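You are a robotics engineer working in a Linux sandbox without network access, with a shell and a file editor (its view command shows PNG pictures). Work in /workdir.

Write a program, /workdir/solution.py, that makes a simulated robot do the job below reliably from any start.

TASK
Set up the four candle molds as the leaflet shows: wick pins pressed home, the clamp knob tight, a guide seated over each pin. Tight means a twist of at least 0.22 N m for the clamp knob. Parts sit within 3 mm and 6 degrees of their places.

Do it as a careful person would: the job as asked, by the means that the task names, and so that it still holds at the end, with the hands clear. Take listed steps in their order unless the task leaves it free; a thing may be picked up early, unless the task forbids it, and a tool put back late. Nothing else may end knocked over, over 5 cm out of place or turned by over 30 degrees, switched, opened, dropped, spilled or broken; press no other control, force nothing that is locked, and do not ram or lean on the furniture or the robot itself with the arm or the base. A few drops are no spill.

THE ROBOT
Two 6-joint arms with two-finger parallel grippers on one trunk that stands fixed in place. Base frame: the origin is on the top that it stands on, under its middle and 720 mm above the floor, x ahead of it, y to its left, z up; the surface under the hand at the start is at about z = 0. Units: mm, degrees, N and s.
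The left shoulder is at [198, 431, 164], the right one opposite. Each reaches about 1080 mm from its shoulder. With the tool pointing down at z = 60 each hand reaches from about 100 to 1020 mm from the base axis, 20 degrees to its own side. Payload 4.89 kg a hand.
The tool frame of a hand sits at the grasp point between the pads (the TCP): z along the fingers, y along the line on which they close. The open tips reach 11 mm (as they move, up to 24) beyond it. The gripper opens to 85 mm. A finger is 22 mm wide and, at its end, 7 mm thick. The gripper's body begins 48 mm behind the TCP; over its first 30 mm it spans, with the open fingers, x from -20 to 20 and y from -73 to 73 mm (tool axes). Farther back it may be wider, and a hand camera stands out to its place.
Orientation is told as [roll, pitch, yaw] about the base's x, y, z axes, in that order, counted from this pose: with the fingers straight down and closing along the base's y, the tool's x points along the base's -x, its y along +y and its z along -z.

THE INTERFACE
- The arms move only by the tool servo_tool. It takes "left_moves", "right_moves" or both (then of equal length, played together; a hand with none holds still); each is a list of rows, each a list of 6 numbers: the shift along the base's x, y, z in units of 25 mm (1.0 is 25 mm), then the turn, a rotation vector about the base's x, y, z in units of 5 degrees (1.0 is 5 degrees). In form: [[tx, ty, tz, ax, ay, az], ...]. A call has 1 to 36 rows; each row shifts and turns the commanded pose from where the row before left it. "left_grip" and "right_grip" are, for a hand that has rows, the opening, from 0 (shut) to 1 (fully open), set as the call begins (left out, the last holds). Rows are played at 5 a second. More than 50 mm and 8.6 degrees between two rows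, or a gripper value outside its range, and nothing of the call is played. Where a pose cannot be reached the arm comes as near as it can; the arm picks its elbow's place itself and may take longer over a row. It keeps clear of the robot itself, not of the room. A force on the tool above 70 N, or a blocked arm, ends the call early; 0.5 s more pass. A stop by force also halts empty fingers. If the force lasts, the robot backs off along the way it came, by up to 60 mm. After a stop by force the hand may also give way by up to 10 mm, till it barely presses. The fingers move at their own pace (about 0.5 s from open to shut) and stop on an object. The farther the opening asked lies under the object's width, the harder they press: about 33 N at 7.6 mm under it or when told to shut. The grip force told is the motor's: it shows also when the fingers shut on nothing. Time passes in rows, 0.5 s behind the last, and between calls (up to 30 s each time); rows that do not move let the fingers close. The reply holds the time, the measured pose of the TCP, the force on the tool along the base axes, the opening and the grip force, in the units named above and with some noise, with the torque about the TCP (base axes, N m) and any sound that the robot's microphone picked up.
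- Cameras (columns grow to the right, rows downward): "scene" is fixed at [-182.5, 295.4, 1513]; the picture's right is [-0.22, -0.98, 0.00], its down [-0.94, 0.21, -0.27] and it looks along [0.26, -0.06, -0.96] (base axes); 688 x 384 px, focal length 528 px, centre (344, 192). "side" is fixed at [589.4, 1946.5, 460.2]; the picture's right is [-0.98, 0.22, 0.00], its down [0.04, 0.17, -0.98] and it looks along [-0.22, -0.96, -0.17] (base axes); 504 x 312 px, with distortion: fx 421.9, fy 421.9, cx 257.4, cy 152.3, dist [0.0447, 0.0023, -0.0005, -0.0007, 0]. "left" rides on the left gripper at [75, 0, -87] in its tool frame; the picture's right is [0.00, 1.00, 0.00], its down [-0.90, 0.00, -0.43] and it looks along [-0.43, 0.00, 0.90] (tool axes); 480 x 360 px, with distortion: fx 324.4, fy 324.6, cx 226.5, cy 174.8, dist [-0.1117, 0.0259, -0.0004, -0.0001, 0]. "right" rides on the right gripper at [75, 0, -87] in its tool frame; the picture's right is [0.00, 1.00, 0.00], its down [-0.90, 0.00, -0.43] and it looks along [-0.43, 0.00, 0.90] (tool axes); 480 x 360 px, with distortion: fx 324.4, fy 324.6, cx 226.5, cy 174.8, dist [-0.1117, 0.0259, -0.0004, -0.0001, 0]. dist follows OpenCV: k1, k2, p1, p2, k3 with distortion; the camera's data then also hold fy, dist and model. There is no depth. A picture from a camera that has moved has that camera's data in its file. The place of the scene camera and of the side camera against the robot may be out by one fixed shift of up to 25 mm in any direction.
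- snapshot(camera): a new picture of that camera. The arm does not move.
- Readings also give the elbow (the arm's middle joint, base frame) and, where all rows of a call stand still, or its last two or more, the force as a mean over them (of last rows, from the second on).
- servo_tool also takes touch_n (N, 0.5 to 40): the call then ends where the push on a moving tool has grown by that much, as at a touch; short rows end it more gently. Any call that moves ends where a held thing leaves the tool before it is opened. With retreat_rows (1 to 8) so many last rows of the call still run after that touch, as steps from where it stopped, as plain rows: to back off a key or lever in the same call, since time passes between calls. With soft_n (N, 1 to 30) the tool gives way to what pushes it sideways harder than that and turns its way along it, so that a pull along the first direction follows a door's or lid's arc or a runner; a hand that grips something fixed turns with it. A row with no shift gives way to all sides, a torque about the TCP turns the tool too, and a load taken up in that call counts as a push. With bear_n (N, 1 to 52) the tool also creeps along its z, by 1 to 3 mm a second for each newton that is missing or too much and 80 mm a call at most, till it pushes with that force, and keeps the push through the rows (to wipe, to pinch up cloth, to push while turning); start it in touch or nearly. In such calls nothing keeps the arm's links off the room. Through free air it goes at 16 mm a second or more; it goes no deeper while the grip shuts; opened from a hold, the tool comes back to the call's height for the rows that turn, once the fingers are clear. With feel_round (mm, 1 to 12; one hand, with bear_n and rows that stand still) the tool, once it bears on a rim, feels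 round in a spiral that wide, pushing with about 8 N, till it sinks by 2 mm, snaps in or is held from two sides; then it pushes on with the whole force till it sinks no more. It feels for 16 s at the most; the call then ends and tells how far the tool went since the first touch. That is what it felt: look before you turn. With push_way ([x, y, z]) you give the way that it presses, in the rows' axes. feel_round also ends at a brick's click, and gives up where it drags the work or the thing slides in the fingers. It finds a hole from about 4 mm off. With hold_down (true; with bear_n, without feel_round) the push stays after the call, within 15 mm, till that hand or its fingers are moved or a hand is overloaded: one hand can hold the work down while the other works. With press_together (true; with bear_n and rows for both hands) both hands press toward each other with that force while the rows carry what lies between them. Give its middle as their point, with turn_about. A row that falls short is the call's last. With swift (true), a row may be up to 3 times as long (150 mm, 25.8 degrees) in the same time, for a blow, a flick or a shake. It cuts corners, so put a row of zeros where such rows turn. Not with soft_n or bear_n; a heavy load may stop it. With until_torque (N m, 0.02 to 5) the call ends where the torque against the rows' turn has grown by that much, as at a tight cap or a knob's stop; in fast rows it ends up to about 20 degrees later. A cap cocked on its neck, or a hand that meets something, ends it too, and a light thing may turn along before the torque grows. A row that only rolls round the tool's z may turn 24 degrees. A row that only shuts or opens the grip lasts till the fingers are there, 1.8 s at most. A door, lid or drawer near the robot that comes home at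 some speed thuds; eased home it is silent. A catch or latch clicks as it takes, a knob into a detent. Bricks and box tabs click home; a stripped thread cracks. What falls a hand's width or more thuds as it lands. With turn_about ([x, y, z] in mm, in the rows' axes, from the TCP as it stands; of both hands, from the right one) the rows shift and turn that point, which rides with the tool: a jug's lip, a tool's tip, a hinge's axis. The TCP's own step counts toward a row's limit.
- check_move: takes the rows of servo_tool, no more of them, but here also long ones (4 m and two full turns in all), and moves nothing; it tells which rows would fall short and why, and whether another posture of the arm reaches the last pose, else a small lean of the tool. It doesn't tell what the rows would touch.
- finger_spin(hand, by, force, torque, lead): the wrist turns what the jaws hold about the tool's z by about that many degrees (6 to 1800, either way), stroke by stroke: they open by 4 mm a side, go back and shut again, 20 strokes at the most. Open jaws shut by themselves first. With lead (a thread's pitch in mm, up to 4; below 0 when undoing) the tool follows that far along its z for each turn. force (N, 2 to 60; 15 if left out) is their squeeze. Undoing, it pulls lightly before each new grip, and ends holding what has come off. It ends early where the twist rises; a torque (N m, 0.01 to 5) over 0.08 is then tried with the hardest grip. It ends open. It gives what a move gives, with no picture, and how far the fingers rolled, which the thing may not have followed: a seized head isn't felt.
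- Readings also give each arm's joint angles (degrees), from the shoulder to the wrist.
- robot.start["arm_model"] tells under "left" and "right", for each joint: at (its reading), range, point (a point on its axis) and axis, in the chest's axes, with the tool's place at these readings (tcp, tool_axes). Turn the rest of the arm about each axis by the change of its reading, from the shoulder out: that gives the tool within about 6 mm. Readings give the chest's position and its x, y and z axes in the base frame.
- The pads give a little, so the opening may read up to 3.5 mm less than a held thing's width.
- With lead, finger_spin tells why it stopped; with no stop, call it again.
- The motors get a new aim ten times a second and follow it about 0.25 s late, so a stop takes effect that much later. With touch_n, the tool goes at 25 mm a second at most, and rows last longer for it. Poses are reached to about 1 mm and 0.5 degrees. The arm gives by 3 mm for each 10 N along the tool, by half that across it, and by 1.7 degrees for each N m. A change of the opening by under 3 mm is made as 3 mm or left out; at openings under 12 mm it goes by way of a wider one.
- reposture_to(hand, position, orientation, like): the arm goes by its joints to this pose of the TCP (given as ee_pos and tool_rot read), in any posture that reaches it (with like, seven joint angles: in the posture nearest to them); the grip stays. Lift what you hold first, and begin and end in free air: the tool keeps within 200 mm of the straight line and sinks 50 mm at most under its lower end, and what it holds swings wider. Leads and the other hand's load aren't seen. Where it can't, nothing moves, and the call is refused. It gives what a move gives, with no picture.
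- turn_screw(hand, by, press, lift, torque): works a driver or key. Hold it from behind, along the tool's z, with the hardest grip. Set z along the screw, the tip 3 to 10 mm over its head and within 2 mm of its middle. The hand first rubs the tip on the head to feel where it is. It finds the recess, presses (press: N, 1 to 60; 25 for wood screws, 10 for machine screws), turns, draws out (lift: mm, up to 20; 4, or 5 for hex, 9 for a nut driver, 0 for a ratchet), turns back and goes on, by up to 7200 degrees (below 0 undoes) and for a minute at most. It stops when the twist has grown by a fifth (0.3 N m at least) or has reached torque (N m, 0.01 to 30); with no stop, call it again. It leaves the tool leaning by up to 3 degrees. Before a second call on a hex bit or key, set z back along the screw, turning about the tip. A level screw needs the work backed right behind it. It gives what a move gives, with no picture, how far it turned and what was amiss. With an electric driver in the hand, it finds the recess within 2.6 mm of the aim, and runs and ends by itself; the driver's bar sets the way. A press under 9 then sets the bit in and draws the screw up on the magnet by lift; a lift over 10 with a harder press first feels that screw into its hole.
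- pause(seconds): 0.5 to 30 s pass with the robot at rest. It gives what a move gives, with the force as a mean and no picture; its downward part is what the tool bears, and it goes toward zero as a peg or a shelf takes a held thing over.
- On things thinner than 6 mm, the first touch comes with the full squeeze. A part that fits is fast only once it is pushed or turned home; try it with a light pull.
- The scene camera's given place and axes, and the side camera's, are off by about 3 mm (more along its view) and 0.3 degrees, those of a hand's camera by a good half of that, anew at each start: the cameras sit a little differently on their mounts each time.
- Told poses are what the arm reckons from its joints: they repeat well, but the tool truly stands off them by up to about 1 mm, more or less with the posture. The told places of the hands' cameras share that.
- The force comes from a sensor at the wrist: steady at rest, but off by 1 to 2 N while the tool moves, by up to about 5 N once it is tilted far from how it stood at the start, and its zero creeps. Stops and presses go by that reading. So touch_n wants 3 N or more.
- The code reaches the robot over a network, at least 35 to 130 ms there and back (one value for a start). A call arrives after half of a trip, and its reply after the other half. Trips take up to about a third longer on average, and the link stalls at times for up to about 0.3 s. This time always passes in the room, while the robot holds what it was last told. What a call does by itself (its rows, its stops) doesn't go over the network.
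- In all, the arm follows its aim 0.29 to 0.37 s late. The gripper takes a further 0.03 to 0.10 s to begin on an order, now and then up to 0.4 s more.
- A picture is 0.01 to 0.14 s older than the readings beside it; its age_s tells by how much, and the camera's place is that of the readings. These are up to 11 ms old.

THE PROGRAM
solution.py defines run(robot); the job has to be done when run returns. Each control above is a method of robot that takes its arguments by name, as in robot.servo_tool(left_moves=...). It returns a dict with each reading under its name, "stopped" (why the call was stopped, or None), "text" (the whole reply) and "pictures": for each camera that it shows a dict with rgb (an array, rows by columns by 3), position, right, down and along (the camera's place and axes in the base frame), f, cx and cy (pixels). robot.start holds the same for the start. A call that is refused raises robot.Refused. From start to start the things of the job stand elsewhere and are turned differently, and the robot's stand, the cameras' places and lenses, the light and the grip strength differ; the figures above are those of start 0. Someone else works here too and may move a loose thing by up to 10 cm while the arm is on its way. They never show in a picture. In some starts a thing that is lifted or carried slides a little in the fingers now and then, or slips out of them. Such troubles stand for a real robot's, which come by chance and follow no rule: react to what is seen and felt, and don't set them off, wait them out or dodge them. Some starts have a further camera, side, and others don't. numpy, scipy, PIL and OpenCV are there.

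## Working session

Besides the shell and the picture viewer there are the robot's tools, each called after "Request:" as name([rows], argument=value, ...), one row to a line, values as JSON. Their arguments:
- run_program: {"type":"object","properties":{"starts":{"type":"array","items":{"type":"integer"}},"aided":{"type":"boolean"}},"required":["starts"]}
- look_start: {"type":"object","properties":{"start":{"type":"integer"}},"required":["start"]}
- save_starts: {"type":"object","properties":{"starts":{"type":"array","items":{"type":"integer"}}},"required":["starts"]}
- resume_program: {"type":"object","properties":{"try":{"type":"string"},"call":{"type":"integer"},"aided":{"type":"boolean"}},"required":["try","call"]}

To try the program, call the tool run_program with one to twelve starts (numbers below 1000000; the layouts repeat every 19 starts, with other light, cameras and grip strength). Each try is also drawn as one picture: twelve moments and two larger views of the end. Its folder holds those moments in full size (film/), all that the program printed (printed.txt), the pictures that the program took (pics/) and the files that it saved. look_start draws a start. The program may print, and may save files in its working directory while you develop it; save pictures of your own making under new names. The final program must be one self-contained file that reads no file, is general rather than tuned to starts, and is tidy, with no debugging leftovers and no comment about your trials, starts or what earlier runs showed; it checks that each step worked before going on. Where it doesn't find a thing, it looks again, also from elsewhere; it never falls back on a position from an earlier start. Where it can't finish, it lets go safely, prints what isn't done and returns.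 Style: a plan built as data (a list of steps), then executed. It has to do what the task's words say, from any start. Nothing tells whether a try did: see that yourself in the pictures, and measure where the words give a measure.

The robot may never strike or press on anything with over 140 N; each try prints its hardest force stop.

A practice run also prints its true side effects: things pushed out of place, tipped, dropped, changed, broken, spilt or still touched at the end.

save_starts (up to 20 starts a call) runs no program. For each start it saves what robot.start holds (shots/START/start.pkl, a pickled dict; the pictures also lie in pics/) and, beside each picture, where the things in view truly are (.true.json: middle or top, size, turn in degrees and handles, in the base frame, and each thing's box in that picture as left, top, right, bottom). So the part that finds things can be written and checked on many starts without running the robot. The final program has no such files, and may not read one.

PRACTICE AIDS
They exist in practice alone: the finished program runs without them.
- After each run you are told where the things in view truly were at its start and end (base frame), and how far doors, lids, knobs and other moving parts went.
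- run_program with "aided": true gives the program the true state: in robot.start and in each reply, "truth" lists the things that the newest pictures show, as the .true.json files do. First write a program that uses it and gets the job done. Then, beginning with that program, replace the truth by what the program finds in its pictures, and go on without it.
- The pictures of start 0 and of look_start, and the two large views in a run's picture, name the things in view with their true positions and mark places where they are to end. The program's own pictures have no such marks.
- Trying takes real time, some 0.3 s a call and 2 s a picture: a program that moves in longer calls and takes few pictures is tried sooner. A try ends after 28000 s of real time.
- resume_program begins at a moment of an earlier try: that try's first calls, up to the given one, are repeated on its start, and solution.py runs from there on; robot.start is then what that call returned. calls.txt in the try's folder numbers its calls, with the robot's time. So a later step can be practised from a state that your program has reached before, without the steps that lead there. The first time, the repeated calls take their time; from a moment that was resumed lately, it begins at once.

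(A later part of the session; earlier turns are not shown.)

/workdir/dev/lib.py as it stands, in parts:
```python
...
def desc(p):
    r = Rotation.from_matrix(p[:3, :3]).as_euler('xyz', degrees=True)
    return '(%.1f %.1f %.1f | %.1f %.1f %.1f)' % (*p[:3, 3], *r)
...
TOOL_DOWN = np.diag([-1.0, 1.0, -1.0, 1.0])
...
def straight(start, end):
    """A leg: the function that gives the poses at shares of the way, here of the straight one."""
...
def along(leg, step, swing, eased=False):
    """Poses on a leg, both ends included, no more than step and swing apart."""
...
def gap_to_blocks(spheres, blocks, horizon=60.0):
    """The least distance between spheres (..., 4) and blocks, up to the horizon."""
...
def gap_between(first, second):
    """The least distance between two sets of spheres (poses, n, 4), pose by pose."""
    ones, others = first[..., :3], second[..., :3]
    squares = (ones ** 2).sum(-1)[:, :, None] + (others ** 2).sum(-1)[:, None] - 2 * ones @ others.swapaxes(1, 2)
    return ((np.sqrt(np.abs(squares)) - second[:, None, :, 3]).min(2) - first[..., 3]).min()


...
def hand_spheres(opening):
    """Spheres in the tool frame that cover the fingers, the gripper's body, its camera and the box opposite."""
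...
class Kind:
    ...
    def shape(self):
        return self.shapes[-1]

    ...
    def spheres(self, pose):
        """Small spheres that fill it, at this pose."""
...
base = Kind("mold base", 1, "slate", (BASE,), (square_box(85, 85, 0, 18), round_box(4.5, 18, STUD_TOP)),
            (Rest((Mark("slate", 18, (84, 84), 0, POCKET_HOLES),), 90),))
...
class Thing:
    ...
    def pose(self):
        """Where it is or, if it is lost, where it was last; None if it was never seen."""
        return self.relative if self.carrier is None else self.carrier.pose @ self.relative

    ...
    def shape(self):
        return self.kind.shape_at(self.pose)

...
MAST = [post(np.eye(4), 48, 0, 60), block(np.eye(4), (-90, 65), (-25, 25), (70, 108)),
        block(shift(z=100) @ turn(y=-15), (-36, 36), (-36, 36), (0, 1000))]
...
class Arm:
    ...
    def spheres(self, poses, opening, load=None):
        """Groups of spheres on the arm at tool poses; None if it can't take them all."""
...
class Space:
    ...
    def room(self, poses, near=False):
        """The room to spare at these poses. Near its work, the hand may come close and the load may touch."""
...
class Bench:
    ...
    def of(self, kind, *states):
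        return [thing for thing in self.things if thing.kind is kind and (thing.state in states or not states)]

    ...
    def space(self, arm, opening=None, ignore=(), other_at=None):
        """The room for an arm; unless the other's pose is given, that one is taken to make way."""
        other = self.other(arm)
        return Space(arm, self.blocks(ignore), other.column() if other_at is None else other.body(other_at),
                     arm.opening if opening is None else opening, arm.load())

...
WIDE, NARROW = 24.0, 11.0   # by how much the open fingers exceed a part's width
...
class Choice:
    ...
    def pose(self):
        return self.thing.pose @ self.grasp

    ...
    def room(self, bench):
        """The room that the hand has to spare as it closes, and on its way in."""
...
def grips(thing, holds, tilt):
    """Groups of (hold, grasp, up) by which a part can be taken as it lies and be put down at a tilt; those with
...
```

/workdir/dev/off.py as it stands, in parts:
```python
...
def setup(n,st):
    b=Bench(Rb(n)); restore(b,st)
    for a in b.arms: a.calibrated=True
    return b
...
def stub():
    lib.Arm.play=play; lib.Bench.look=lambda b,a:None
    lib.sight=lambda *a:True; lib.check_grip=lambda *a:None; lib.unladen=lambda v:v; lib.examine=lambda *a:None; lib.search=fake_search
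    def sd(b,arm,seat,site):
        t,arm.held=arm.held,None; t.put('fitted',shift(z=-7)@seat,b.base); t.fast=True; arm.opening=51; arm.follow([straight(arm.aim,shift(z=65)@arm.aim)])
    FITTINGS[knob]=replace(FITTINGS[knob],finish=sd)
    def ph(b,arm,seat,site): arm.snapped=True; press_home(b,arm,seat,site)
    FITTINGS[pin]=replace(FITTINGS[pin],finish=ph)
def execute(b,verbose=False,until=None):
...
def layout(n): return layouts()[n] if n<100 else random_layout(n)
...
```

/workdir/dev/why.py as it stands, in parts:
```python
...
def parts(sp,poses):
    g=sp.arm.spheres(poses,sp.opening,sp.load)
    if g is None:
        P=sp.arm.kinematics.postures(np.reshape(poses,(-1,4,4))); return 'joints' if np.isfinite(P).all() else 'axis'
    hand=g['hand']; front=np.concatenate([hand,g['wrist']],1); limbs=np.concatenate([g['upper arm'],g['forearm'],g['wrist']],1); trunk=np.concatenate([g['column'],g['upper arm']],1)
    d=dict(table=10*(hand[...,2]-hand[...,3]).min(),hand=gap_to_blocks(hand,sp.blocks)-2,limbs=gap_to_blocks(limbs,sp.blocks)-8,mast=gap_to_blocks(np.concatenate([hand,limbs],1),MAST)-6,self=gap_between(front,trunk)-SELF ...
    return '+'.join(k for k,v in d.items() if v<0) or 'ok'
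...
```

```bash
cd /workdir; cat src/70_handling*
```

```text
# ---------------------------------------------------------------------------
# Choosing how to take a part and where to put it; taking it and putting it down.
# ---------------------------------------------------------------------------

TOUCH = 6.0                 # N
WIDE, NARROW = 24.0, 11.0   # by how much the open fingers exceed a part's width
MOST_SLANT = 74.0


def step_back(kind, hold, grip):
    """The move along the tool that brings the tips well clear of a part that sits so in the fingers."""
    return shift(z=apply(grip, kind.shape.corners)[:, 2].min() - tip_depth(hold.width) - 28)


@dataclass
class Choice:
    arm: Arm
    thing: Thing
    hold: Hold
    grasp: np.ndarray       # the tool's pose in the part's frame
    up: np.ndarray          # the part's own direction that is to point up when it is put down
    opening: float

    @property
    def pose(self):
        return self.thing.pose @ self.grasp

    @property
    def hover(self):
        return self.pose @ step_back(self.thing.kind, self.hold, inverse(self.grasp))

    def room(self, bench):
        """The room that the hand has to spare as it closes, and on its way in."""
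        closed = bench.space(self.arm, self.hold.width, [self.thing]).room(self.pose, near=True)
        if closed < 0:
            return closed
        way_in = along(straight(self.hover, self.pose), 15, 5)
        return bench.space(self.arm, self.opening, [self.thing]).room(way_in, near=True)


def slants(poses, ups):
    """How awkward grasps are while these directions point up; one with the camera underneath counts for more."""
    camera, closing, fingers = np.degrees(np.arcsin(np.einsum("nij,ni->jn", poses[:, :3, :3], ups).clip(-1, 1)))
    return (90 + fingers) * np.where(camera < -8, 1.3, 1.0) + abs(closing)


def raised(kind, hold, grasp, ups):
    """The grasp with the tips kept above the part's underside, whichever of these directions points up."""
    for up in ups:
        lack = (kind.shape.corners @ up).min() + 2 - (apply(grasp, hold.tips) @ up).min()
        way = up - grasp[:3, 1] * (up @ grasp[:3, 1])
        grasp = shift(*max(lack, 0.0) * way / (way @ up)) @ grasp
    return grasp


def grips(thing, holds, tilt):
    """Groups of (hold, grasp, up) by which a part can be taken as it lies and be put down at a tilt; those with
    the steepest tool first."""
    groups, now = collections.defaultdict(list), thing.pose[2, :3]
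    for index, hold in enumerate(holds):
        if hold.swivels and max(tilt, tilt_of(thing.pose)) > 25:
            continue
        backs = -hold.grasps[:, :3, 2]
        sides = backs * (1, 1, 0) / (length(backs[:, :2])[:, None] + 1e-9)
        ups = np.sin(np.radians(tilt)) * sides + np.cos(np.radians(tilt)) * UP
        ups = np.outer(np.sign(backs[:, 2]), UP) if thing.kind is pin and tilt == 0 else ups
        ups[length(ups) < 0.99] = np.nan
        if thing.kind is pin and tilt_of(thing.pose) > 60:      # too thin for any but level fingers
            ups[abs(hold.grasps[:, :3, 1] @ now) > 0.1] = np.nan
        worst = np.maximum(slants(hold.grasps, np.tile(now, (len(ups), 1))), slants(hold.grasps, ups))
        for slant, grasp, up in zip(*(values[worst < MOST_SLANT] for values in (worst, hold.grasps, ups))):
            groups[round(slant / 10), index].append((grasp, up))
    for (_, index), group in sorted(groups.items()):
        hold = holds[index]
        clear = [(raised(thing.kind, hold, grasp, (now, up)), grasp, up) for grasp, up in group]
        yield [(hold, new, up) for new, old, up in clear if length(place_of(new) - place_of(old)) < 12.5]


def choices(bench, arm, thing, holds, tilt):
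    """Ways for this arm to take a part with room for the hand, the best few of each group."""
    for group in grips(thing, holds, tilt):
        ranked = []
        for hold, grasp, up in group:
            for extra in () if bench.shuns(thing.pose @ grasp) else (WIDE, NARROW):
                choice = Choice(arm, thing, hold, grasp, up, min(FULL_OPENING, hold.width + extra))
                room = choice.room(bench)
                if room >= 0:
                    ranked.append((twist_cost(arm, choice.pose) - min(room, 12) - extra, choice))
                    break
        yield from (choice for _, choice in sorted(ranked, key=lambda entry: entry[0])[:3])


def seize(arm, choice):
    """Notes that the fingers hold the part, which they have brought to their middle."""
    thing = choice.thing
    arm.held, arm.hold, arm.grip, arm.snapped = thing, choice.hold, inverse(arm.pose) @ thing.pose, False
    arm.grip[1, 3] = inverse(choice.grasp)[1, 3]
    up = inverse(choice.grasp @ arm.grip)[:3, :3] @ choice.up   # so that the tool will slant as planned
    if thing.kind is pin and up[2] < 0:
        arm.grip, up = arm.grip @ END_OVER_END, UP
    if thing.kind is pin and choice.hold is not pin.holds[0]:
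        up = -arm.grip[2, :3] * (1, 1, 0) / length(arm.grip[2, :2])
    arm.attitude, arm.source = thing.kind.resting(up), arm.pose
    thing.put("held", thing.pose)


def lift(arm, choice):
    """Raises the part between the fingers out of whatever it sits in."""
    rise = 45 if choice.thing.carrier else 20
    seize(arm, choice)
    arm.follow([straight(arm.aim, shift(z=rise) @ arm.aim)])


def grasps(bench, thing, holds, most, tilt=0):
    """The ways to take a part that an arm can get to and away from, each with the bench and the arm as they would
    then be."""
    for arm in nearest_arms(bench, thing.middle):
        for choice in itertools.islice(choices(bench, arm, thing, holds, tilt), most):
            laden, hand, part = bench.imagined(arm, thing)
            try:
                laden.go(hand, choice.hover, choice.opening, [choice.pose])
            except NoWay:
                continue
            hand.play([choice.pose], choice.hold.width)
            lift(hand, replace(choice, thing=part))
            if laden.space(hand, other_at=laden.other(hand).aim).open_exits(hand.aim, 1):
                yield choice, laden, hand


def placing(bench, arm, seat, rise, period, facing=None, attitude=np.eye(4)):
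    """A tool pose that puts the held part on a seat, turned by any multiple of a period, and that the arm can
    come down to from rise above it; if possible, with the tool's yaw near facing. None if there is none."""
    ranked, tool = [], attitude @ inverse(arm.grip)
    for angle in range(0, 360, period or 15):
        if not period and facing is not None:
            angle += facing - yaw_of(seat @ tool @ TOOL_DOWN)
        pose = seat @ turn(z=angle) @ tool
        if np.isfinite(arm.kinematics.postures(pose)).all() and not bench.shuns(pose):
            aside = 0 if facing is None else abs(wrap(yaw_of(pose @ TOOL_DOWN) - facing))
            ranked.append((twist_cost(arm, pose) + aside / 8, pose))
    space = bench.space(arm, arm.hold.width + NARROW + 2)
    clear = (pose for _, pose in sorted(ranked, key=lambda entry: entry[0])
             if space.room(along(straight(shift(z=2) @ pose, shift(z=rise) @ pose), 15, 5), near=True) >= 0
             and can_leave(bench, arm, pose))
    return next((pose for pose in itertools.islice(clear, 3) if bench.can_go(arm, shift(z=rise) @ pose, [pose])), None)


def laying(bench, arm, spot):
    """A tool pose that puts the held part down on a spot of the table, or None."""
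    return placing(bench, arm, spot, 25, 0, attitude=arm.attitude)


def can_leave(bench, arm, pose):
    """Whether the hand could get away after letting go at a pose."""
    after, hand = bench.imagined(arm)
    hand.play([pose])
    thing = hand.held
    let_go(hand, "loose", pose @ hand.grip)
    return (after.space(hand, ignore=[thing]).passable(straight(shift(z=2) @ pose, hand.aim), near=True)
            and bool(after.space(hand).open_exits(hand.aim, 1)))


def free_spots(bench, thing):
    """Places on the table with room for a hand all round the part, those on its way to the base first."""
    blocks = bench.blocks([thing]) + MAST
    radius = length(thing.kind.spheres(np.eye(4))[:, :2]).max()
    spots = [shift(x, y) for x in range(150, 540, 15) for y in range(-480, 490, 15)]
    taken = [thing.pose, *bench.shunned]
    for spot in sorted(spots, key=lambda spot: apart(spot, thing.pose) + 0.5 * apart(spot, bench.base.pose)):
        if (min(apart(spot, shift(*arm.kinematics.shoulder)) for arm in bench.arms) > 290
                and apart(spot, bench.base.pose) > 165 + radius and min(apart(spot, other) for other in taken) > 70
                and gap_to_blocks(beads(place_of(spot), place_of(spot) + 100 * UP, radius, 5), blocks) > 32):
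            taken.append(spot)
            yield spot


def close_on(bench, choice):
    """Closes the fingers on a part, looking at it from above and again when they are round it."""
    arm, thing, hold = choice.arm, choice.thing, choice.hold
    seen = thing.carrier or thing
    log("take", thing.kind.name, arm.name, desc(choice.pose @ TOOL_DOWN), thing.kind.holds.index(hold), choice.opening, choice.up.round(1), arm.reply["clock"])  #dev
    bench.go(arm, choice.hover, choice.opening, [choice.pose])
    if not sight(bench, seen, bench.look(arm), 8.0):
        raise loss(seen)
    if apart(arm.aim, choice.hover) > 25 or choice.room(bench) < -1.5:
        raise Trouble(f"the {thing.kind.name} has to be taken another way")
    arm.settle(choice.hover)
    try:
        if arm.feel_to(choice.pose, TOUCH):
            raise bench.mishap(choice.pose, f"the fingers met something beside the {thing.kind.name}")
        arm.settle(choice.pose)
        if not sight(bench, seen, bench.look(arm), 2.5):
            raise loss(seen)
        arm.settle(choice.pose)
        if thing.kind is pin and tilt_of(thing.pose) > 60:
            arm.feel_to(shift(z=-6) @ arm.aim, 4.0, 1.0)
        arm.stay(3, hold.squeeze)
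        log("  closed", arm.opening, arm.reply[arm.name + "_finger_force"], arm.force, desc(arm.pose @ TOOL_DOWN))  #dev
        if not max(hold.squeeze + 1.0, hold.width - 8.0) < arm.opening < hold.width + 2.5:
            raise loss(thing)
    except Trouble:
        arm.stay(3, choice.opening)
        arm.follow([straight(arm.aim, choice.hover)])
        raise


def take(bench, choice):
    close_on(bench, choice)
    lift(choice.arm, choice)


def check_grip(arm, view):
    """Corrects, from a picture, how the part sits in the fingers: a little aside, or else slid down."""
    kind = arm.held.kind
    if kind is pin:
        return
    shape, pose = kind.shapes[0], arm.pose @ arm.grip
    if kind is seal:
        shape = shape.moved(inverse(arm.grip) @ np.diag([1, min(1, (arm.opening + 1.5) / 54), 1, 1]) @ arm.grip)
    pads = arm.pose @ shift(z=tip_depth(arm.opening) - arm.hold.depth)
    twist = 2.0 * (kind.period > 0)
    firm = fit_shape(shape, pose, [view], (2, 1, 0, 0, 0, twist), (4, 2, 2), pads)
    slid = [fit_shape(shape, shift(z=-drop) @ pose, [view], (0.3, 1, 5, 0, 0, twist), (10, 6, 3, 2, 2),
                      shift(z=-drop) @ pads) for drop in (0, 7, 14, 21)]
    fit = max([firm, *slid], key=lambda fit: fit.match + 0.2 * (fit is firm))
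    log("  in hand" if fit is firm else "  in hand SLID", desc(inverse(pads) @ fit.pose @ inverse(pose) @ pads), round(firm.match, 2), [round(fit.match, 2) for fit in slid], arm.opening)  #dev
    if fit.good(0.42):
        arm.grip = inverse(arm.pose) @ fit.pose


def let_go(arm, state, pose, carrier=None, site=None):
    """Opens the fingers and draws the hand back."""
    thing, arm.held = arm.held, None
    thing.put(state, pose, carrier, site)
    arm.stay(3, arm.hold.width + NARROW + 2)
    arm.follow([straight(arm.aim, arm.aim @ step_back(thing.kind, arm.hold, arm.grip))])


def set_aside(bench, arm, spots=()):
    """Puts the held part on one of these spots, or else on any free one, or else back where it was.

    Unless it then stands on the table, it has to be found again.
    """
    spots = itertools.chain(spots, itertools.islice(free_spots(bench, arm.held), 15))
    goal = next((goal for goal in (laying(bench, arm, spot) for spot in spots) if goal is not None), None)
    if goal is None:
        goal = arm.source
        bench.shunned.append(goal)
    log("set aside", desc(goal @ arm.grip), desc(goal @ TOOL_DOWN))  #dev
    bench.go(arm, shift(z=25) @ goal, then=[goal])
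    arm.feel_to(shift(z=-5) @ goal, 4.0, 2.0)
    pose = arm.pose @ arm.grip
    log("  put at", desc(pose))  #dev
    if tilt_of(pose) < 5 and abs(pose[2, 3]) < 4 and arm.held.kind is not pin:
        let_go(arm, "loose", shift(*place_of(pose)[:2]) @ turn(z=yaw_of(pose)))
    else:
        let_go(arm, "lost", pose)


def removal(bench, thing, helps=lambda after, moved: True, righting=True):
    """A way to take a part and a spot to put it on, such that the bench would then be one that helps.

    Righting, a part on its side is stood up, and one that is upside down is laid on its side.
    """
    tilt = (0, thing.kind.on_side, 180)[max(0, round(tilt_of(thing.pose) / 90) - righting)]
    spots, refusals = list(itertools.islice(free_spots(bench, thing), 12)), collections.Counter()
    for choice, laden, hand in grasps(bench, thing, thing.kind.holds, 12, tilt):
        for index, spot in enumerate(spots):
            goal = laying(laden, hand, spot) if refusals[hand.name, index] < 3 else None
            refusals[hand.name, index] += 1
            if goal is not None:
                after, moved = bench.imagined(thing)
                moved.put("loose", settled(thing.kind, goal @ hand.grip))
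                if helps(after, moved):
                    return choice, spot
                refusals.update({(arm.name, index): 3 for arm in bench.arms})
    return None


def carry_out(bench, choice, spot=None):
    """Takes a part and, if a spot is given, puts it there."""
    take(bench, choice)
    if spot is not None:
        set_aside(bench, choice.arm, [spot])


@dataclass
class Errand:
    """Getting a part of a kind to a seat, to which it comes down from rise above.

    Each of its plans gives the first move toward that, as a choice and a spot, or None.
    """
    kind: Kind
    seat: np.ndarray
    rise: float
    facing: float = None

    def parts(self, bench):
        return sorted(bench.of(self.kind, "loose"), key=lambda thing: length((thing.middle - place_of(self.seat))[:2]))

    def goal(self, bench, arm):
        """The tool's pose on the seat, if this hand holds a part in such a way that it can get there."""
        if arm.held and arm.held.kind is self.kind and (arm.hold is self.kind.holds[0] or self.kind is pin):
            return placing(bench, arm, self.seat, self.rise, self.kind.period, self.facing)
        return None

    def direct(self, bench, things=None):
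        """Takes a part such that it can go straight to the seat; only a pin may be held at a slant for that."""
        things = things or self.parts(bench)
        options = [(thing, self.kind.holds[:1], 3) for thing in things if tilt_of(thing.pose) < 3]
        options += [(thing, self.kind.holds[1:], 12) for thing in things if self.kind is pin]
        for option in sorted(options, key=lambda option: option[0].carrier is not None):
            for choice, laden, hand in grasps(bench, *option):
                if self.goal(laden, hand) is not None:
                    return choice, None
        return None

    def relayed(self, bench, things=None):
        """Stands a part where it can be taken directly, or lays one that is upside down on its side."""
        def helps(after, moved):
            return tilt_of(moved.pose) > 45 or self.direct(after, [moved])

        things = [] if self.kind is pin else things or self.parts(bench)
        return next(filter(None, (removal(bench, thing, helps) for thing in things)), None)

    def shifted(self, bench):
        """Moves a fallen part, as it lies, to where one of those two will do."""
        def helps(after, moved):
            return self.direct(after, [moved]) or self.relayed(after, [moved])

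        fallen = [thing for thing in self.parts(bench) if tilt_of(thing.pose) > 45]
        return next(filter(None, (removal(bench, thing, helps, righting=False) for thing in fallen)), None)

    def next_move(self, bench):
        return self.direct(bench) or self.relayed(bench) or self.shifted(bench)

    def cleared(self, bench):
        """Moves one of the other things that are in the way."""
        def nearness(other):
            return min([apart(other.pose, self.seat) - 80]
                       + [length(other.middle - thing.middle) for thing in self.parts(bench)])

        others = sorted((thing for thing in bench.standing() if is_portable(thing) and thing.kind is not self.kind),
                        key=nearness)[:6]
        if not self.next_move(bench.without(*others)):
            return None
        for other in others[::-1]:
            fewer = [thing for thing in others if thing is not other]
            if fewer and self.next_move(bench.without(*fewer)):
                others = fewer
        moves = (removal(bench, other, lambda after, _: len(others) > 1 or self.next_move(after), righting=False)
                 for other in others)
        return next(filter(None, moves), None)


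def is_portable(thing):
    return thing.state == "loose" and thing.carrier is None and bool(thing.kind.holds)


def fetch(bench, errand):
    """Gets a part into a hand that can put it on the seat; returns that arm and the tool's pose there."""
    for _ in range(8):
        for arm in bench.arms:
            goal = errand.goal(bench, arm)
            if goal is not None:
                return arm, goal
            if arm.held:
                set_aside(bench, arm)
        if not errand.parts(bench):
            search_again(bench)
        elif bench.lost():
            search(bench)
        move = errand.next_move(bench) or errand.cleared(bench)
        if move is None:
            break
        carry_out(bench, *move)
    raise Trouble(f"no {errand.kind.name} can be brought to its place")
```

```bash
cd /workdir; cat src/75_room* src/80_fitting* src/90_plan*
```

```text
# ---------------------------------------------------------------------------
# Making room. A shoulder passes lower over the table than the pins will stand,
# so a base that lies under its sweep is first drawn out by one of its pockets.
# ---------------------------------------------------------------------------

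SHOULDER_SWEEP = 233.0


def move_away(bench, thing, helps=lambda after, moved: True):
    move = None
    for righting in (thing.kind is not pin, False) if is_portable(thing) else ():
        move = move or removal(bench, thing, helps, righting)
    if move is None:
        raise Trouble(f"the {thing.kind.name} can't be taken out of the way")
    carry_out(bench, *move)


def on_base(bench):
    """What has fallen on the base, but for pins, which go from there straight to their seats."""
    def reach(thing):
        return np.abs(apply(inverse(bench.base.pose) @ thing.pose, thing.kind.shape.corners)[:, :2]).max(1).min()

    return [thing for thing in bench.standing()
            if is_portable(thing) and thing.kind is not pin and has_base(bench) and reach(thing) < 78]


def is_base_clear(bench):
    return not on_base(bench)


def clear_base(bench):
    move_away(bench, max(on_base(bench), key=lambda thing: thing.middle[2]))


def shoulder_room(bench, pose):
    """How far the pins of a base at this pose would stand outside the shoulders' sweep."""
    return min(apart(pose @ shift(x, y), shift(*arm.kinematics.shoulder))
               for x, y in POCKETS for arm in bench.arms) - SHOULDER_SWEEP


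def has_room(bench):
    pose = bench.base.pose
    return pose is not None and (bool(bench.of(seal, "fitted")) or shoulder_room(bench, pose) >= 0)


def in_the_way(bench, offset):
    """The things that the base would meet if it slid by an offset."""
    spheres = np.vstack([base.spheres(shift(*share * offset) @ bench.base.pose) for share in (0.5, 1.0)])
    return [thing for thing in bench.standing()
            if thing is not bench.base and gap_to_blocks(spheres, thing.kind.blocks(thing.pose)) < 12]


def draw_base_out(bench):
    offsets = [next((offset for offset in np.outer(range(6, 130, 2), way)
                     if shoulder_room(bench, shift(*offset) @ bench.base.pose) > 7), None)
               for way in circle(1, 0, corners=24)]
    offset = min((offset for offset in offsets if offset is not None), key=lambda offset: length(offset) + sum(
        15 if is_portable(thing) else 200 for thing in in_the_way(bench, offset)))
    for thing in in_the_way(bench, offset):
        move_away(bench, thing, lambda after, moved: moved not in in_the_way(after, offset))
    site = max(range(len(POCKETS)), key=lambda site: bench.base.pose[:2, :2] @ POCKETS[site] @ offset[:2])
    slack = offset * 22 / length(offset)
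    for arm, aside in itertools.product(nearest_arms(bench, bench.base.middle), (0, 20, -20, 40, -40)):
        hook = bench.base.pose @ tool_at(*POCKETS[site], 13.5 + tip_depth(0), 225 + 90 * site + aside)
        end = shift(*offset + slack) @ hook
        if bench.space(arm, 0, [bench.base]).room(along(straight(hook, end), 10, 5), near=True) >= 0 \
                and bench.can_go(arm, shift(z=30) @ hook, [hook, end], 0):
            break
    else:
        raise Trouble("no hand can draw the mold base out")
    log("draw base", arm.name, offset)  #dev
    bench.go(arm, shift(z=30) @ hook, 0, [hook, end])
    met = arm.feel_to(hook, TOUCH)
    if not met:
        arm.play([*along(straight(hook, end), 3, 5)[1:], end, end, shift(*offset) @ hook])
        bench.base.put("loose", shift(*offset) @ bench.base.pose)
    arm.follow([straight(arm.aim, shift(z=130) @ arm.aim)])
    arm.stay(3, FULL_OPENING)
    if not sight(bench, bench.base, bench.look(arm), 10.0):
        raise loss(bench.base)
# ---------------------------------------------------------------------------
# Fitting the parts. Heights are those of a part's underside over the table.
# ---------------------------------------------------------------------------

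KNOB_TORQUE, THREAD_PITCH = 0.4, 1.25   # N m, mm
KNOB_TRAVEL = 4.0                       # a tight knob has gone down the stud by more than this
HARDEST_PUSH = 40.0                     # N
SITES = tuple(range(len(POCKETS)))


def leave(bench, arm, seat, site):
    """Lets go of a part on its seat, and checks in a picture that it has stayed there."""
    thing = arm.held
    let_go(arm, "fitted", seat, bench.base, site)
    if not sight(bench, thing, bench.look(arm), 3.0):
        raise loss(thing)


def press_home(bench, arm, seat, site):
    """Pushes a pin with the palm till it has snapped in; one that is held at a slant may only be left standing."""
    thing, by_palm = arm.held, arm.hold is pin.holds[0]
    if by_palm and not arm.snapped:
        arm.feel_to(shift(z=-25) @ arm.aim, HARDEST_PUSH, 1.5)
    log("  snapped", arm.snapped, desc(inverse(seat) @ arm.pose @ arm.grip))  #dev
    thing.fast = arm.snapped or by_palm and abs((arm.pose @ arm.grip - seat)[2, 3]) < 4
    let_go(arm, "fitted", seat, bench.base, site)
    if not thing.fast:
        thing.put("lost", seat)
        search(bench)


def screw_down(bench, arm, seat, site):
    """Turns the knob till it has twice withstood the torque, and checks that it has gone down the stud."""
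    thing, arm.held, tight = arm.held, None, 0
    thing.put("fitted", seat_of(bench, knob, site) @ shift(z=-7), bench.base, site)
    for _ in range(7):
        arm.note(bench.robot.finger_spin(hand=arm.name, by=1080, force=20, torque=KNOB_TORQUE, lead=THREAD_PITCH))
        arm.aim = arm.pose
        log("  spun", arm.reply["fingers rolled"], arm.reply["strokes"], round(arm.pose[2, 3], 1), arm.reply["stopped"], arm.reply["clock"])  #dev
        tight += "torque" in (arm.reply["stopped"] or "")
        if tight == 2:
            break
    arm.follow([straight(arm.aim, shift(z=65) @ arm.aim)])
    view = bench.look(arm)
    fits = [fit_shape(KNOB, thing.pose @ turn(z=yaw), [view], (0.1, 0.1, 5, 0, 0, 10)) for yaw in (0, 20, 40)]
    fit = max(fits, key=lambda fit: fit.match)
    log("  knob", desc(inverse(bench.base.pose) @ fit.pose), fit.match)  #dev
    if not fit.good(0.5):
        raise loss(thing)
    thing.put("fitted", fit.pose, bench.base, site)
    thing.fast = tight == 2 and fit.pose[2, 3] < FITTINGS[knob].seat - KNOB_TRAVEL


@dataclass(frozen=True)
class Fitting:
    sites: tuple
    seat: float         # where it is lowered to
    entry: float        # where it meets what it has to go into or over
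    approach: float     # where it is brought in and looked at, clear of its seat even if it has slid
    push: float         # N
    allowance: float    # how far above its seat it may come to a stop
    leeway: tuple       # the misfit within which one that is found there counts as being on its seat
    finish: callable


FITTINGS = {seal: Fitting(SITES, 12, 18, 36, 8, 3.5, (2.5, 2, 2.5, 1), leave),
            pin: Fitting(SITES, 16, 35, 105, 35, 2.0, (5, 22, 8, 1), press_home),
            tube: Fitting(SITES, 26, 35, 160, 8, 3.5, (2.5, 2.5, 3, 1), leave),
            plate: Fitting((None,), 91, 124, 160, 6, 3.0, (2.5, 2.5, 2, 3), leave),
            knob: Fitting((None,), 120.5, 124, 160, 6, 1.8, (2.5, 11, 6, 31), screw_down),
            guide: Fitting(SITES, 93.5, 132, 160, 6, 3.0, (2.5, 2.5, 4, 5), leave)}
SLANTED_PIN_FITTING = replace(FITTINGS[pin], push=11, allowance=14)


def seat_of(bench, kind, site):
    """A part's pose when it is home; a guide lies square to the line from the stud."""
    if site is None:
        return bench.base.pose @ shift(z=FITTINGS[kind].seat)
    return bench.base.pose @ shift(*POCKETS[site], FITTINGS[kind].seat) @ turn(z=135 + 90 * site)


def lower(arm, seat):
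    """Brings the held part down onto its seat, feeling for the way in where it catches; returns whether it did."""
    def above():
        return arm.pose[2, 3] - goal[2, 3]

    kind, goal = arm.held.kind, seat @ inverse(arm.grip)
    fitting = FITTINGS[kind] if arm.hold is kind.holds[0] else SLANTED_PIN_FITTING
    over = shift(z=fitting.entry - fitting.seat + 4) @ goal
    if arm.pose[2, 3] > over[2, 3]:
        arm.settle(shift(z=above()) @ goal)
        if not arm.feel_to(over, TOUCH):
            arm.settle(over)
    for attempt in range(4):
        touched = arm.feel_to(shift(z=-above() - 14 - 0.35 * fitting.push) @ arm.aim, fitting.push, 1.5)
        log("  lowered", round(above(), 1), touched, (place_of(arm.pose) - place_of(goal))[:2].round(1), arm.force, arm.opening)  #dev
        if arm.snapped or not touched:
            break
        if above() < fitting.allowance:
            return True
        if attempt == 1 and kind.period:
            arm.play([arm.aim @ turn(z=angle) for angle in (0, 1, 2, 1, 0, -1, -2, -1, 0, 0)], bear_n=5)
        else:
            arm.stay(10, bear_n=max(8, 1.3 * fitting.push), feel_round=4, push_way=[0, 0, -1])
        log("  felt", round(above(), 1), (place_of(arm.pose) - place_of(goal))[:2].round(1), arm.force, arm.reply["stopped"])  #dev
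        arm.aim = arm.pose
        arm.settle(shift(z=1 + 0.3 * max(0.0, arm.force[2])) @ arm.pose)
    if not arm.snapped:     # a pin that has snapped in is home, however far it has slid, and would lift its seal
        arm.follow([straight(arm.aim, shift(z=fitting.approach - fitting.seat - above()) @ arm.aim)])
    return arm.snapped


def bring_home(bench, arm, site):
    """Lowers the held part and finishes its fitting; one that does not go home is put down to be taken anew."""
    kind = arm.held.kind
    seat = aligned(seat_of(bench, kind, site), arm.pose @ arm.grip, kind.period)
    bench.reviewed = False
    if not lower(arm, seat):
        bench.doubts.append(place_of(seat))
        if kind is not pin:
            set_aside(bench, arm)
        raise Trouble(f"the {kind.name} does not go home")
    FITTINGS[kind].finish(bench, arm, seat, site)


def is_fitted(bench, kind, site):
    return bench.fitted(kind, site) is not None


def fit_part(bench, kind, site):
    """Fetches a part and puts it on its seat, with the camera on the outer side."""
    facing = None if site is None else yaw_of(bench.base.pose) + 225 + 90 * site
    errand = Errand(kind, seat_of(bench, kind, site), FITTINGS[kind].approach - FITTINGS[kind].seat, facing)
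    arm, goal = fetch(bench, errand)
    bench.go(arm, shift(z=errand.rise) @ goal, then=[goal])
    view = bench.look(arm)
    check_grip(arm, view)
    if not sight(bench, bench.base, unladen(view), 4.0):
        raise loss(bench.base)
    bring_home(bench, arm, site)


def is_fast(bench, kind, site):
    return is_fitted(bench, kind, site) and bench.fitted(kind, site).fast


def fasten(bench, kind, site):
    """Takes hold again of a pin or the knob that stands at its place but is not home, and finishes its fitting."""
    thing = bench.fitted(kind, site)
    if kind is pin:
        standing = shift(z=FITTINGS[pin].entry - FITTINGS[pin].seat) @ seat_of(bench, pin, site)
        thing.put("fitted", standing, bench.base, site)
    for choice, *_ in grasps(bench, thing, kind.holds[:1], 3):
        close_on(bench, choice)
        seize(choice.arm, choice)
        return bring_home(bench, choice.arm, site)
    raise Trouble(f"no hand can get at the {kind.name}")


def is_reviewed(bench):
    return bench.reviewed


def review(bench):
    """Looks at the finished molds from all round."""
    examine(bench, bench.base.middle)
    bench.reviewed = True
# ---------------------------------------------------------------------------
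# The plan. The first step that is not done is always the one worked on, so
# whatever is lost or undone on the way is taken up again.
# ---------------------------------------------------------------------------

@dataclass(frozen=True)
class Step:
    title: str
    is_done: callable
    action: callable
    arguments: tuple = ()
    tries: int = 6


def fitting_steps(kind, verb, fastening=None):
    """The steps for all parts of a kind: each is put in its place and, if need be, made fast."""
    for site in FITTINGS[kind].sites:
        name = f"the {kind.name}" if site is None else f"{kind.name} {site + 1}"
        yield Step(f"{verb} {name}", is_fitted, fit_part, (kind, site))
        if fastening:
            yield Step(f"{fastening} {name}", is_fast, fasten, (kind, site), tries=3)


PLAN = [
    Step("look over the table", is_surveyed, survey, tries=2),
    Step("find the mold base", has_base, search_again, tries=2),
    Step("check the right camera", is_calibrated, calibrate, (1,)),
    Step("check the left camera", is_calibrated, calibrate, (0,)),
    Step("find what is lost", all_found, search),
    Step("clear the mold base", is_base_clear, clear_base),
    Step("draw the mold base clear of the shoulders", has_room, draw_base_out, tries=3),
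    *fitting_steps(seal, "seat"),
    *fitting_steps(pin, "insert", "press home"),
    *fitting_steps(tube, "stand"),
    *fitting_steps(plate, "lay on"),
    *fitting_steps(knob, "put on", "tighten"),
    *fitting_steps(guide, "seat"),
    Step("look the molds over", is_reviewed, review, tries=2),
]


def open_steps(bench):
    return [step for step in PLAN if not step.is_done(bench, *step.arguments)]


def clear_hands(bench):
    """Puts down whatever is still held, and takes both hands away."""
    for arm in bench.arms:
        try:
            if arm.held:
                set_aside(bench, arm)
            bench.park(arm)
        except (Trouble, bench.robot.Refused) as trouble:
            print(f"The {arm.name} hand is not clear: {trouble}")


def run(robot):
    bench, failures = Bench(robot), collections.Counter()
    start_log(bench)  #dev
    while (steps := open_steps(bench)) and failures[steps[0]] < steps[0].tries:
        step = steps[0]
        log("==", step.title, clock(bench))  #dev
        try:
            step.action(bench, *step.arguments)
            if not step.is_done(bench, *step.arguments):
                raise Trouble("not done yet")
        except Exception as trouble:    # whatever went wrong, the hands have to be cleared in the end
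            if not isinstance(trouble, (Trouble, robot.Refused)): print("UNEXPECTED", __import__("traceback").format_exc())  #dev
            failures[step] += 1
            print(f"{step.title}: {trouble}")
    clear_hands(bench)
    print("Not done: " + "; ".join(step.title for step in steps) if steps else "The four molds are set up.")
```

```bash
cd /workdir/dev; cat r; cat > /tmp/w5.py <<'E'
from off import *
from why import *
stub(); n=5; b=setup(n,layout(n)); r,ev=execute(b); print(r)
t=b.of(guide,'loose')[0]
print(desc(t.pose))
for arm in b.arms:
    for g in grips(t,t.kind.holds,0):
        for hold,grasp,up in g:
            ch=Choice(arm,t,hold,grasp,up,hold.width+NARROW)
            sp=b.space(arm,ch.opening,[t]); poses=along(straight(ch.hover,ch.pose),15,5)
            r=parts(sp,poses)
            G=arm.spheres(poses,ch.opening,None)
            if G is not None and r in('mast','ok'):
                hs=G['hand']; gaps=[gap_to_blocks(hs[:,i],MAST) for i in range(hs.shape[1])]
                i=int(np.argmin(gaps))
                limbs=np.concatenate([G['upper arm'],G['forearm'],G['wrist']],1)
                print(arm.name,t.kind.holds.index(hold),desc(ch.pose@TOOL_DOWN),r,round(gaps[i],1),hand_spheres(ch.opening)[i].round(),round(gap_to_blocks(limbs,MAST),1), round(ch.room(b),1))
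E
./r < /tmp/w5.py
```

```text
#!/bin/bash
# runs the python text on stdin from dev
cd /workdir/dev; cat > /workdir/dev/_t$$.py; OMP_NUM_THREADS=1 python3 _t$$.py "$@"; rm -f _t$$.py
FAIL seat pin guide 4: no pin guide can be brought to its place
(200.9 349.4 0.0 | 0.0 0.0 158.9)
```

```bash
cd /workdir/dev; OMP_NUM_THREADS=1 python3 off.py 5 2>&1 | cut -c1-220 | tail -12; OMP_NUM_THREADS=1 python3 why.py 5 | cut -c1-700
```

```text
take pin guide right (470.3 -112.1 25.7 | 0.0 0.0 13.8) 0 80.0 [0. 0. 1.] 688.0
  closed 55.5 0.0 [0. 0. 0.] (470.3 -112.1 25.7 | 0.0 0.0 13.8)
  lowered 0.0 True [0. 0.] [0. 0. 0.] 55.5
take pin guide left (29.8 94.1 30.8 | 0.0 -15.0 -131.6) 2 40.0 [0. 0. 1.] 736.4
  closed 15.5 0.1 [0. 0. 0.] (29.8 94.1 30.8 | 0.0 -15.0 -131.6)
set aside (150.0 45.0 0.0 | 0.0 0.0 90.0) (150.0 49.5 30.8 | 0.0 -15.0 -90.0)
  put at (150.0 45.0 -5.0 | 0.0 0.0 90.0)
  found pin guide (150.0 45.0 0.0 | 0.0 0.0 90.0) 0 
take pin guide left (150.0 45.0 25.7 | 0.0 0.0 180.0) 0 80.0 [0. 0. 1.] 776.8
  closed 55.5 0.1 [0. 0. 0.] (150.0 45.0 25.7 | 0.0 0.0 180.0)
  lowered 0.0 True [0. 0.] [0. 0. 0.] 55.5
5 FAIL seat pin guide 4: no pin guide can be brought to its place seL seL seL1 > seL tuL > seL1 > seL piL piL piR piR tuL tuL tuL tuL1 > tuL plR1 > plR knL guL guR guL2 > guL rows 819s cpu 66s
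FAIL seat pin guide 4: no pin guide can be brought to its place
pin guide (200.9 349.4 0.0 | 0.0 0.0 158.9) near [('mold base', array([274., 201.]))] leaflet (531.2 197.1 0.0 | 0.0 27.7 -2.4)
  left {'joints': 18, 'hand+self+fore': 2, 'axis': 10, 'hand': 6, 'self+fore': 1, 'self': 2, 'hand+limbs': 2, 'table+hand': 2, 'table+self': 1, 'table+hand+limbs': 2}
  right {'joints': 19, 'other': 6, 'hand': 5, 'mast+other': 8, 'hand+other': 2, 'hand+limbs+other': 1, 'hand+limbs': 2, 'table+hand+limbs+mast': 1, 'table+hand+limbs': 1, 'table+mast+other': 1}
```

```bash
cd /workdir; ls runs | tail -30; grep -h "take pin guide\|set aside" runs/042*62*/log.txt | cut -c1-200; cat dev/lg.sh
```

```text
039_start52
040_start14
040_start33
041_start108
042_start57
042_start58
042_start59
042_start60
042_start61
042_start62
042_start63
042_start64
042_start65
042_start67
042_start69
042_start71
043_start68
043_start70
043_start72
043_start73
043_start74
043_start75
043_start76
043_start77
043_start78
043_start79
043_start80
043_start85
044_start4
045_start4
set aside (375.0 390.0 0.0 | 0.0 0.0 -60.0) (384.4 384.8 25.7 | -0.5 44.9 -30.4)
set aside (360.0 390.0 -0.1 | 0.0 0.0 -15.0) (360.1 390.2 70.7 | 0.1 0.0 104.6)
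set aside (345.0 480.0 0.0 | 0.0 0.0 90.0) (347.6 490.0 24.9 | 0.0 44.8 75.3)
set aside (360.0 375.0 -0.1 | 0.0 0.0 45.0) (365.1 371.6 67.6 | 0.4 45.2 -30.1)
set aside (285.0 -225.0 0.0 | 0.0 0.0 -30.0) (294.0 -222.5 37.2 | -0.1 29.9 15.2)
take pin guide left (425.0 187.9 25.7 | 0.0 0.0 -55.0) 0 80.0 [0. 0. 1.] 1228.1
take pin guide right (471.6 -112.0 25.7 | 0.0 0.0 14.2) 0 80.0 [0. 0. 1.] 1011.9
take pin guide right (202.1 349.8 31.4 | 0.0 0.0 157.9) 2 40.0 [0. 0. 1.] 1333.5
set aside (360.0 375.0 0.0 | 0.0 0.0 150.0) (360.5 374.9 31.8 | 0.2 -0.2 149.8)
take pin guide left (360.6 375.1 25.7 | 0.0 0.0 -120.1) 0 80.0 [0. 0. 1.] 1338.8
take pin guide left (28.8 90.8 31.4 | 0.0 0.0 -131.7) 2 40.0 [0. 0. 1.] 1449.5
set aside (150.0 45.0 0.0 | 0.0 0.0 60.0) (149.8 44.6 32.1 | -0.1 0.3 -119.8)
take pin guide left (150.3 45.1 25.7 | 0.0 0.0 -30.1) 0 80.0 [0. 0. 1.] 1487.5
#!/bin/bash
# lg.sh rundir [from-regex] [lines]
grep -av "as much as\|force on the tool\|^   sighting\|^   ends\|^left_\|^right_\|^chest\|^clock\|^stopped\|^$" /workdir/runs/$1/log.txt | cut -c1-210 | awk '/^  \[v/{printf "%s",$1; next}{print}' | awk -v r="${2:-.}" -v n="${3:-1000}" '!on && $0~r{on=1} on && c++<n'
```

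```bash
cd /workdir/dev; cat > /tmp/w5.py <<'E'
from off import *
from why import *
import pickle
stub(); n=5; b=setup(n,layout(n)); r,ev=execute(b); print(r)
t=b.of(guide,'loose')[0]
print(desc(t.pose), desc(b.base.pose))
for arm in b.arms:
    for g in grips(t,t.kind.holds,0):
        for hold,grasp,up in g:
            ch=Choice(arm,t,hold,grasp,up,hold.width+NARROW)
            sp=b.space(arm,ch.opening,[t]); poses=along(straight(ch.hover,ch.pose),15,5)
            r=parts(sp,poses)
            G=arm.spheres(poses,ch.opening,None)
            if G is not None and r in('hand','other','ok','self'):
                hs=G['hand']; gaps=[gap_to_blocks(hs[:,i],sp.blocks) for i in range(hs.shape[1])]
                i=int(np.argmin(gaps))
                al=np.concatenate([hs,G['upper arm'],G['forearm'],G['wrist']],1)
                og=[gap_between(al[:,j:j+1],sp.other) for j in range(al.shape[1])]; j=int(np.argmin(og))
                print(arm.name,t.kind.holds.index(hold),desc(ch.pose@TOOL_DOWN),r,round(gaps[i],1),hand_spheres(ch.opening)[i].round(),'other',round(og[j],1),hand_spheres(ch.opening)[j].round() if j<hs.shape[1] else j)
E
./r < /tmp/w5.py
```

```text
FAIL seat pin guide 4: no pin guide can be brought to its place
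(200.9 349.4 0.0 | 0.0 0.0 158.9) (274.1 201.0 0.0 | 0.0 0.0 0.2)
left 2 (209.0 346.2 29.1 | 0.0 30.0 -21.1) hand -7.0 [ -7. -49. -62.  16.] other 560.2 53
left 2 (209.0 346.2 29.1 | 0.0 -30.0 158.9) hand -7.0 [  7.  49. -62.  16.] other 560.2 53
left 2 (212.4 344.9 27.0 | -0.0 45.0 -21.1) hand -15.5 [ -5. -44. -84.  17.] other 560.2 53
left 1 (196.9 338.9 22.3 | -0.0 55.0 -111.1) hand -19.4 [ -8.  56. -35.  10.] other 428.1 84
left 1 (204.9 359.8 22.3 | -0.0 55.0 68.9) self 42.4 [  8. -37.  13.   4.] other 656.2 53
left 1 (196.4 337.8 20.3 | 0.0 65.0 -111.1) hand -28.2 [  7.  56. -62.  16.] other 401.7 84
left 1 (205.4 360.9 20.3 | -0.0 65.0 68.9) self 43.6 [  8. -37.  13.   4.] other 657.8 53
left 2 (212.4 344.9 27.0 | 0.0 -45.0 158.9) hand -15.5 [  5.  44. -84.  17.] other 560.2 53
right 0 (200.9 349.4 25.7 | 0.0 0.0 68.9) other 15.6 [ 80.  -5. -97.  19.] other 23.2 [ -7.  56. -62.  16.]
right 1 (200.9 349.4 27.7 | 0.0 0.0 68.9) other 17.2 [ 80.  -5. -97.  19.] other 23.2 [ -7.  56. -62.  16.]
right 2 (200.9 349.4 31.4 | 0.0 0.0 158.9) other 11.1 [  7.  49. -62.  16.] other 37.1 [ -42.   -8. -112.   16.]
right 2 (200.9 349.4 31.4 | 0.0 0.0 -21.1) other 11.1 [ -7. -49. -62.  16.] other -3.5 [ 80.   5. -97.  19.]
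right 1 (199.6 346.1 27.2 | 0.0 -15.0 68.9) other 9.5 [  7. -56. -62.  16.] other 27.6 [ -7.  56. -62.  16.]
right 1 (202.2 352.7 27.2 | -0.0 15.0 68.9) other 34.8 [ 80.  -5. -97.  19.] other 22.9 [  7.  56. -62.  16.]
right 2 (205.1 347.7 30.8 | 0.0 -15.0 158.9) hand 1.6 [  7.  49. -62.  16.] other 68.0 [-42.  -8. -96.  16.]
right 2 (209.0 346.2 29.1 | 0.0 30.0 -21.1) hand -7.0 [ -7. -49. -62.  16.] other 64.5 [ 80.   5. -97.  19.]
right 2 (209.0 346.2 29.1 | 0.0 -30.0 158.9) hand -7.0 [  7.  49. -62.  16.] other 84.1 [ -8. -17.  20.   4.]
right 2 (212.4 344.9 27.0 | -0.0 45.0 -21.1) hand -15.5 [ -5. -44. -84.  17.] other 84.3 [ 8. 17. 20.  4.]
right 2 (212.4 344.9 27.0 | 0.0 -45.0 158.9) hand -15.5 [  5.  44. -84.  17.] other 84.3 [ -8. -17.  20.   4.]
```

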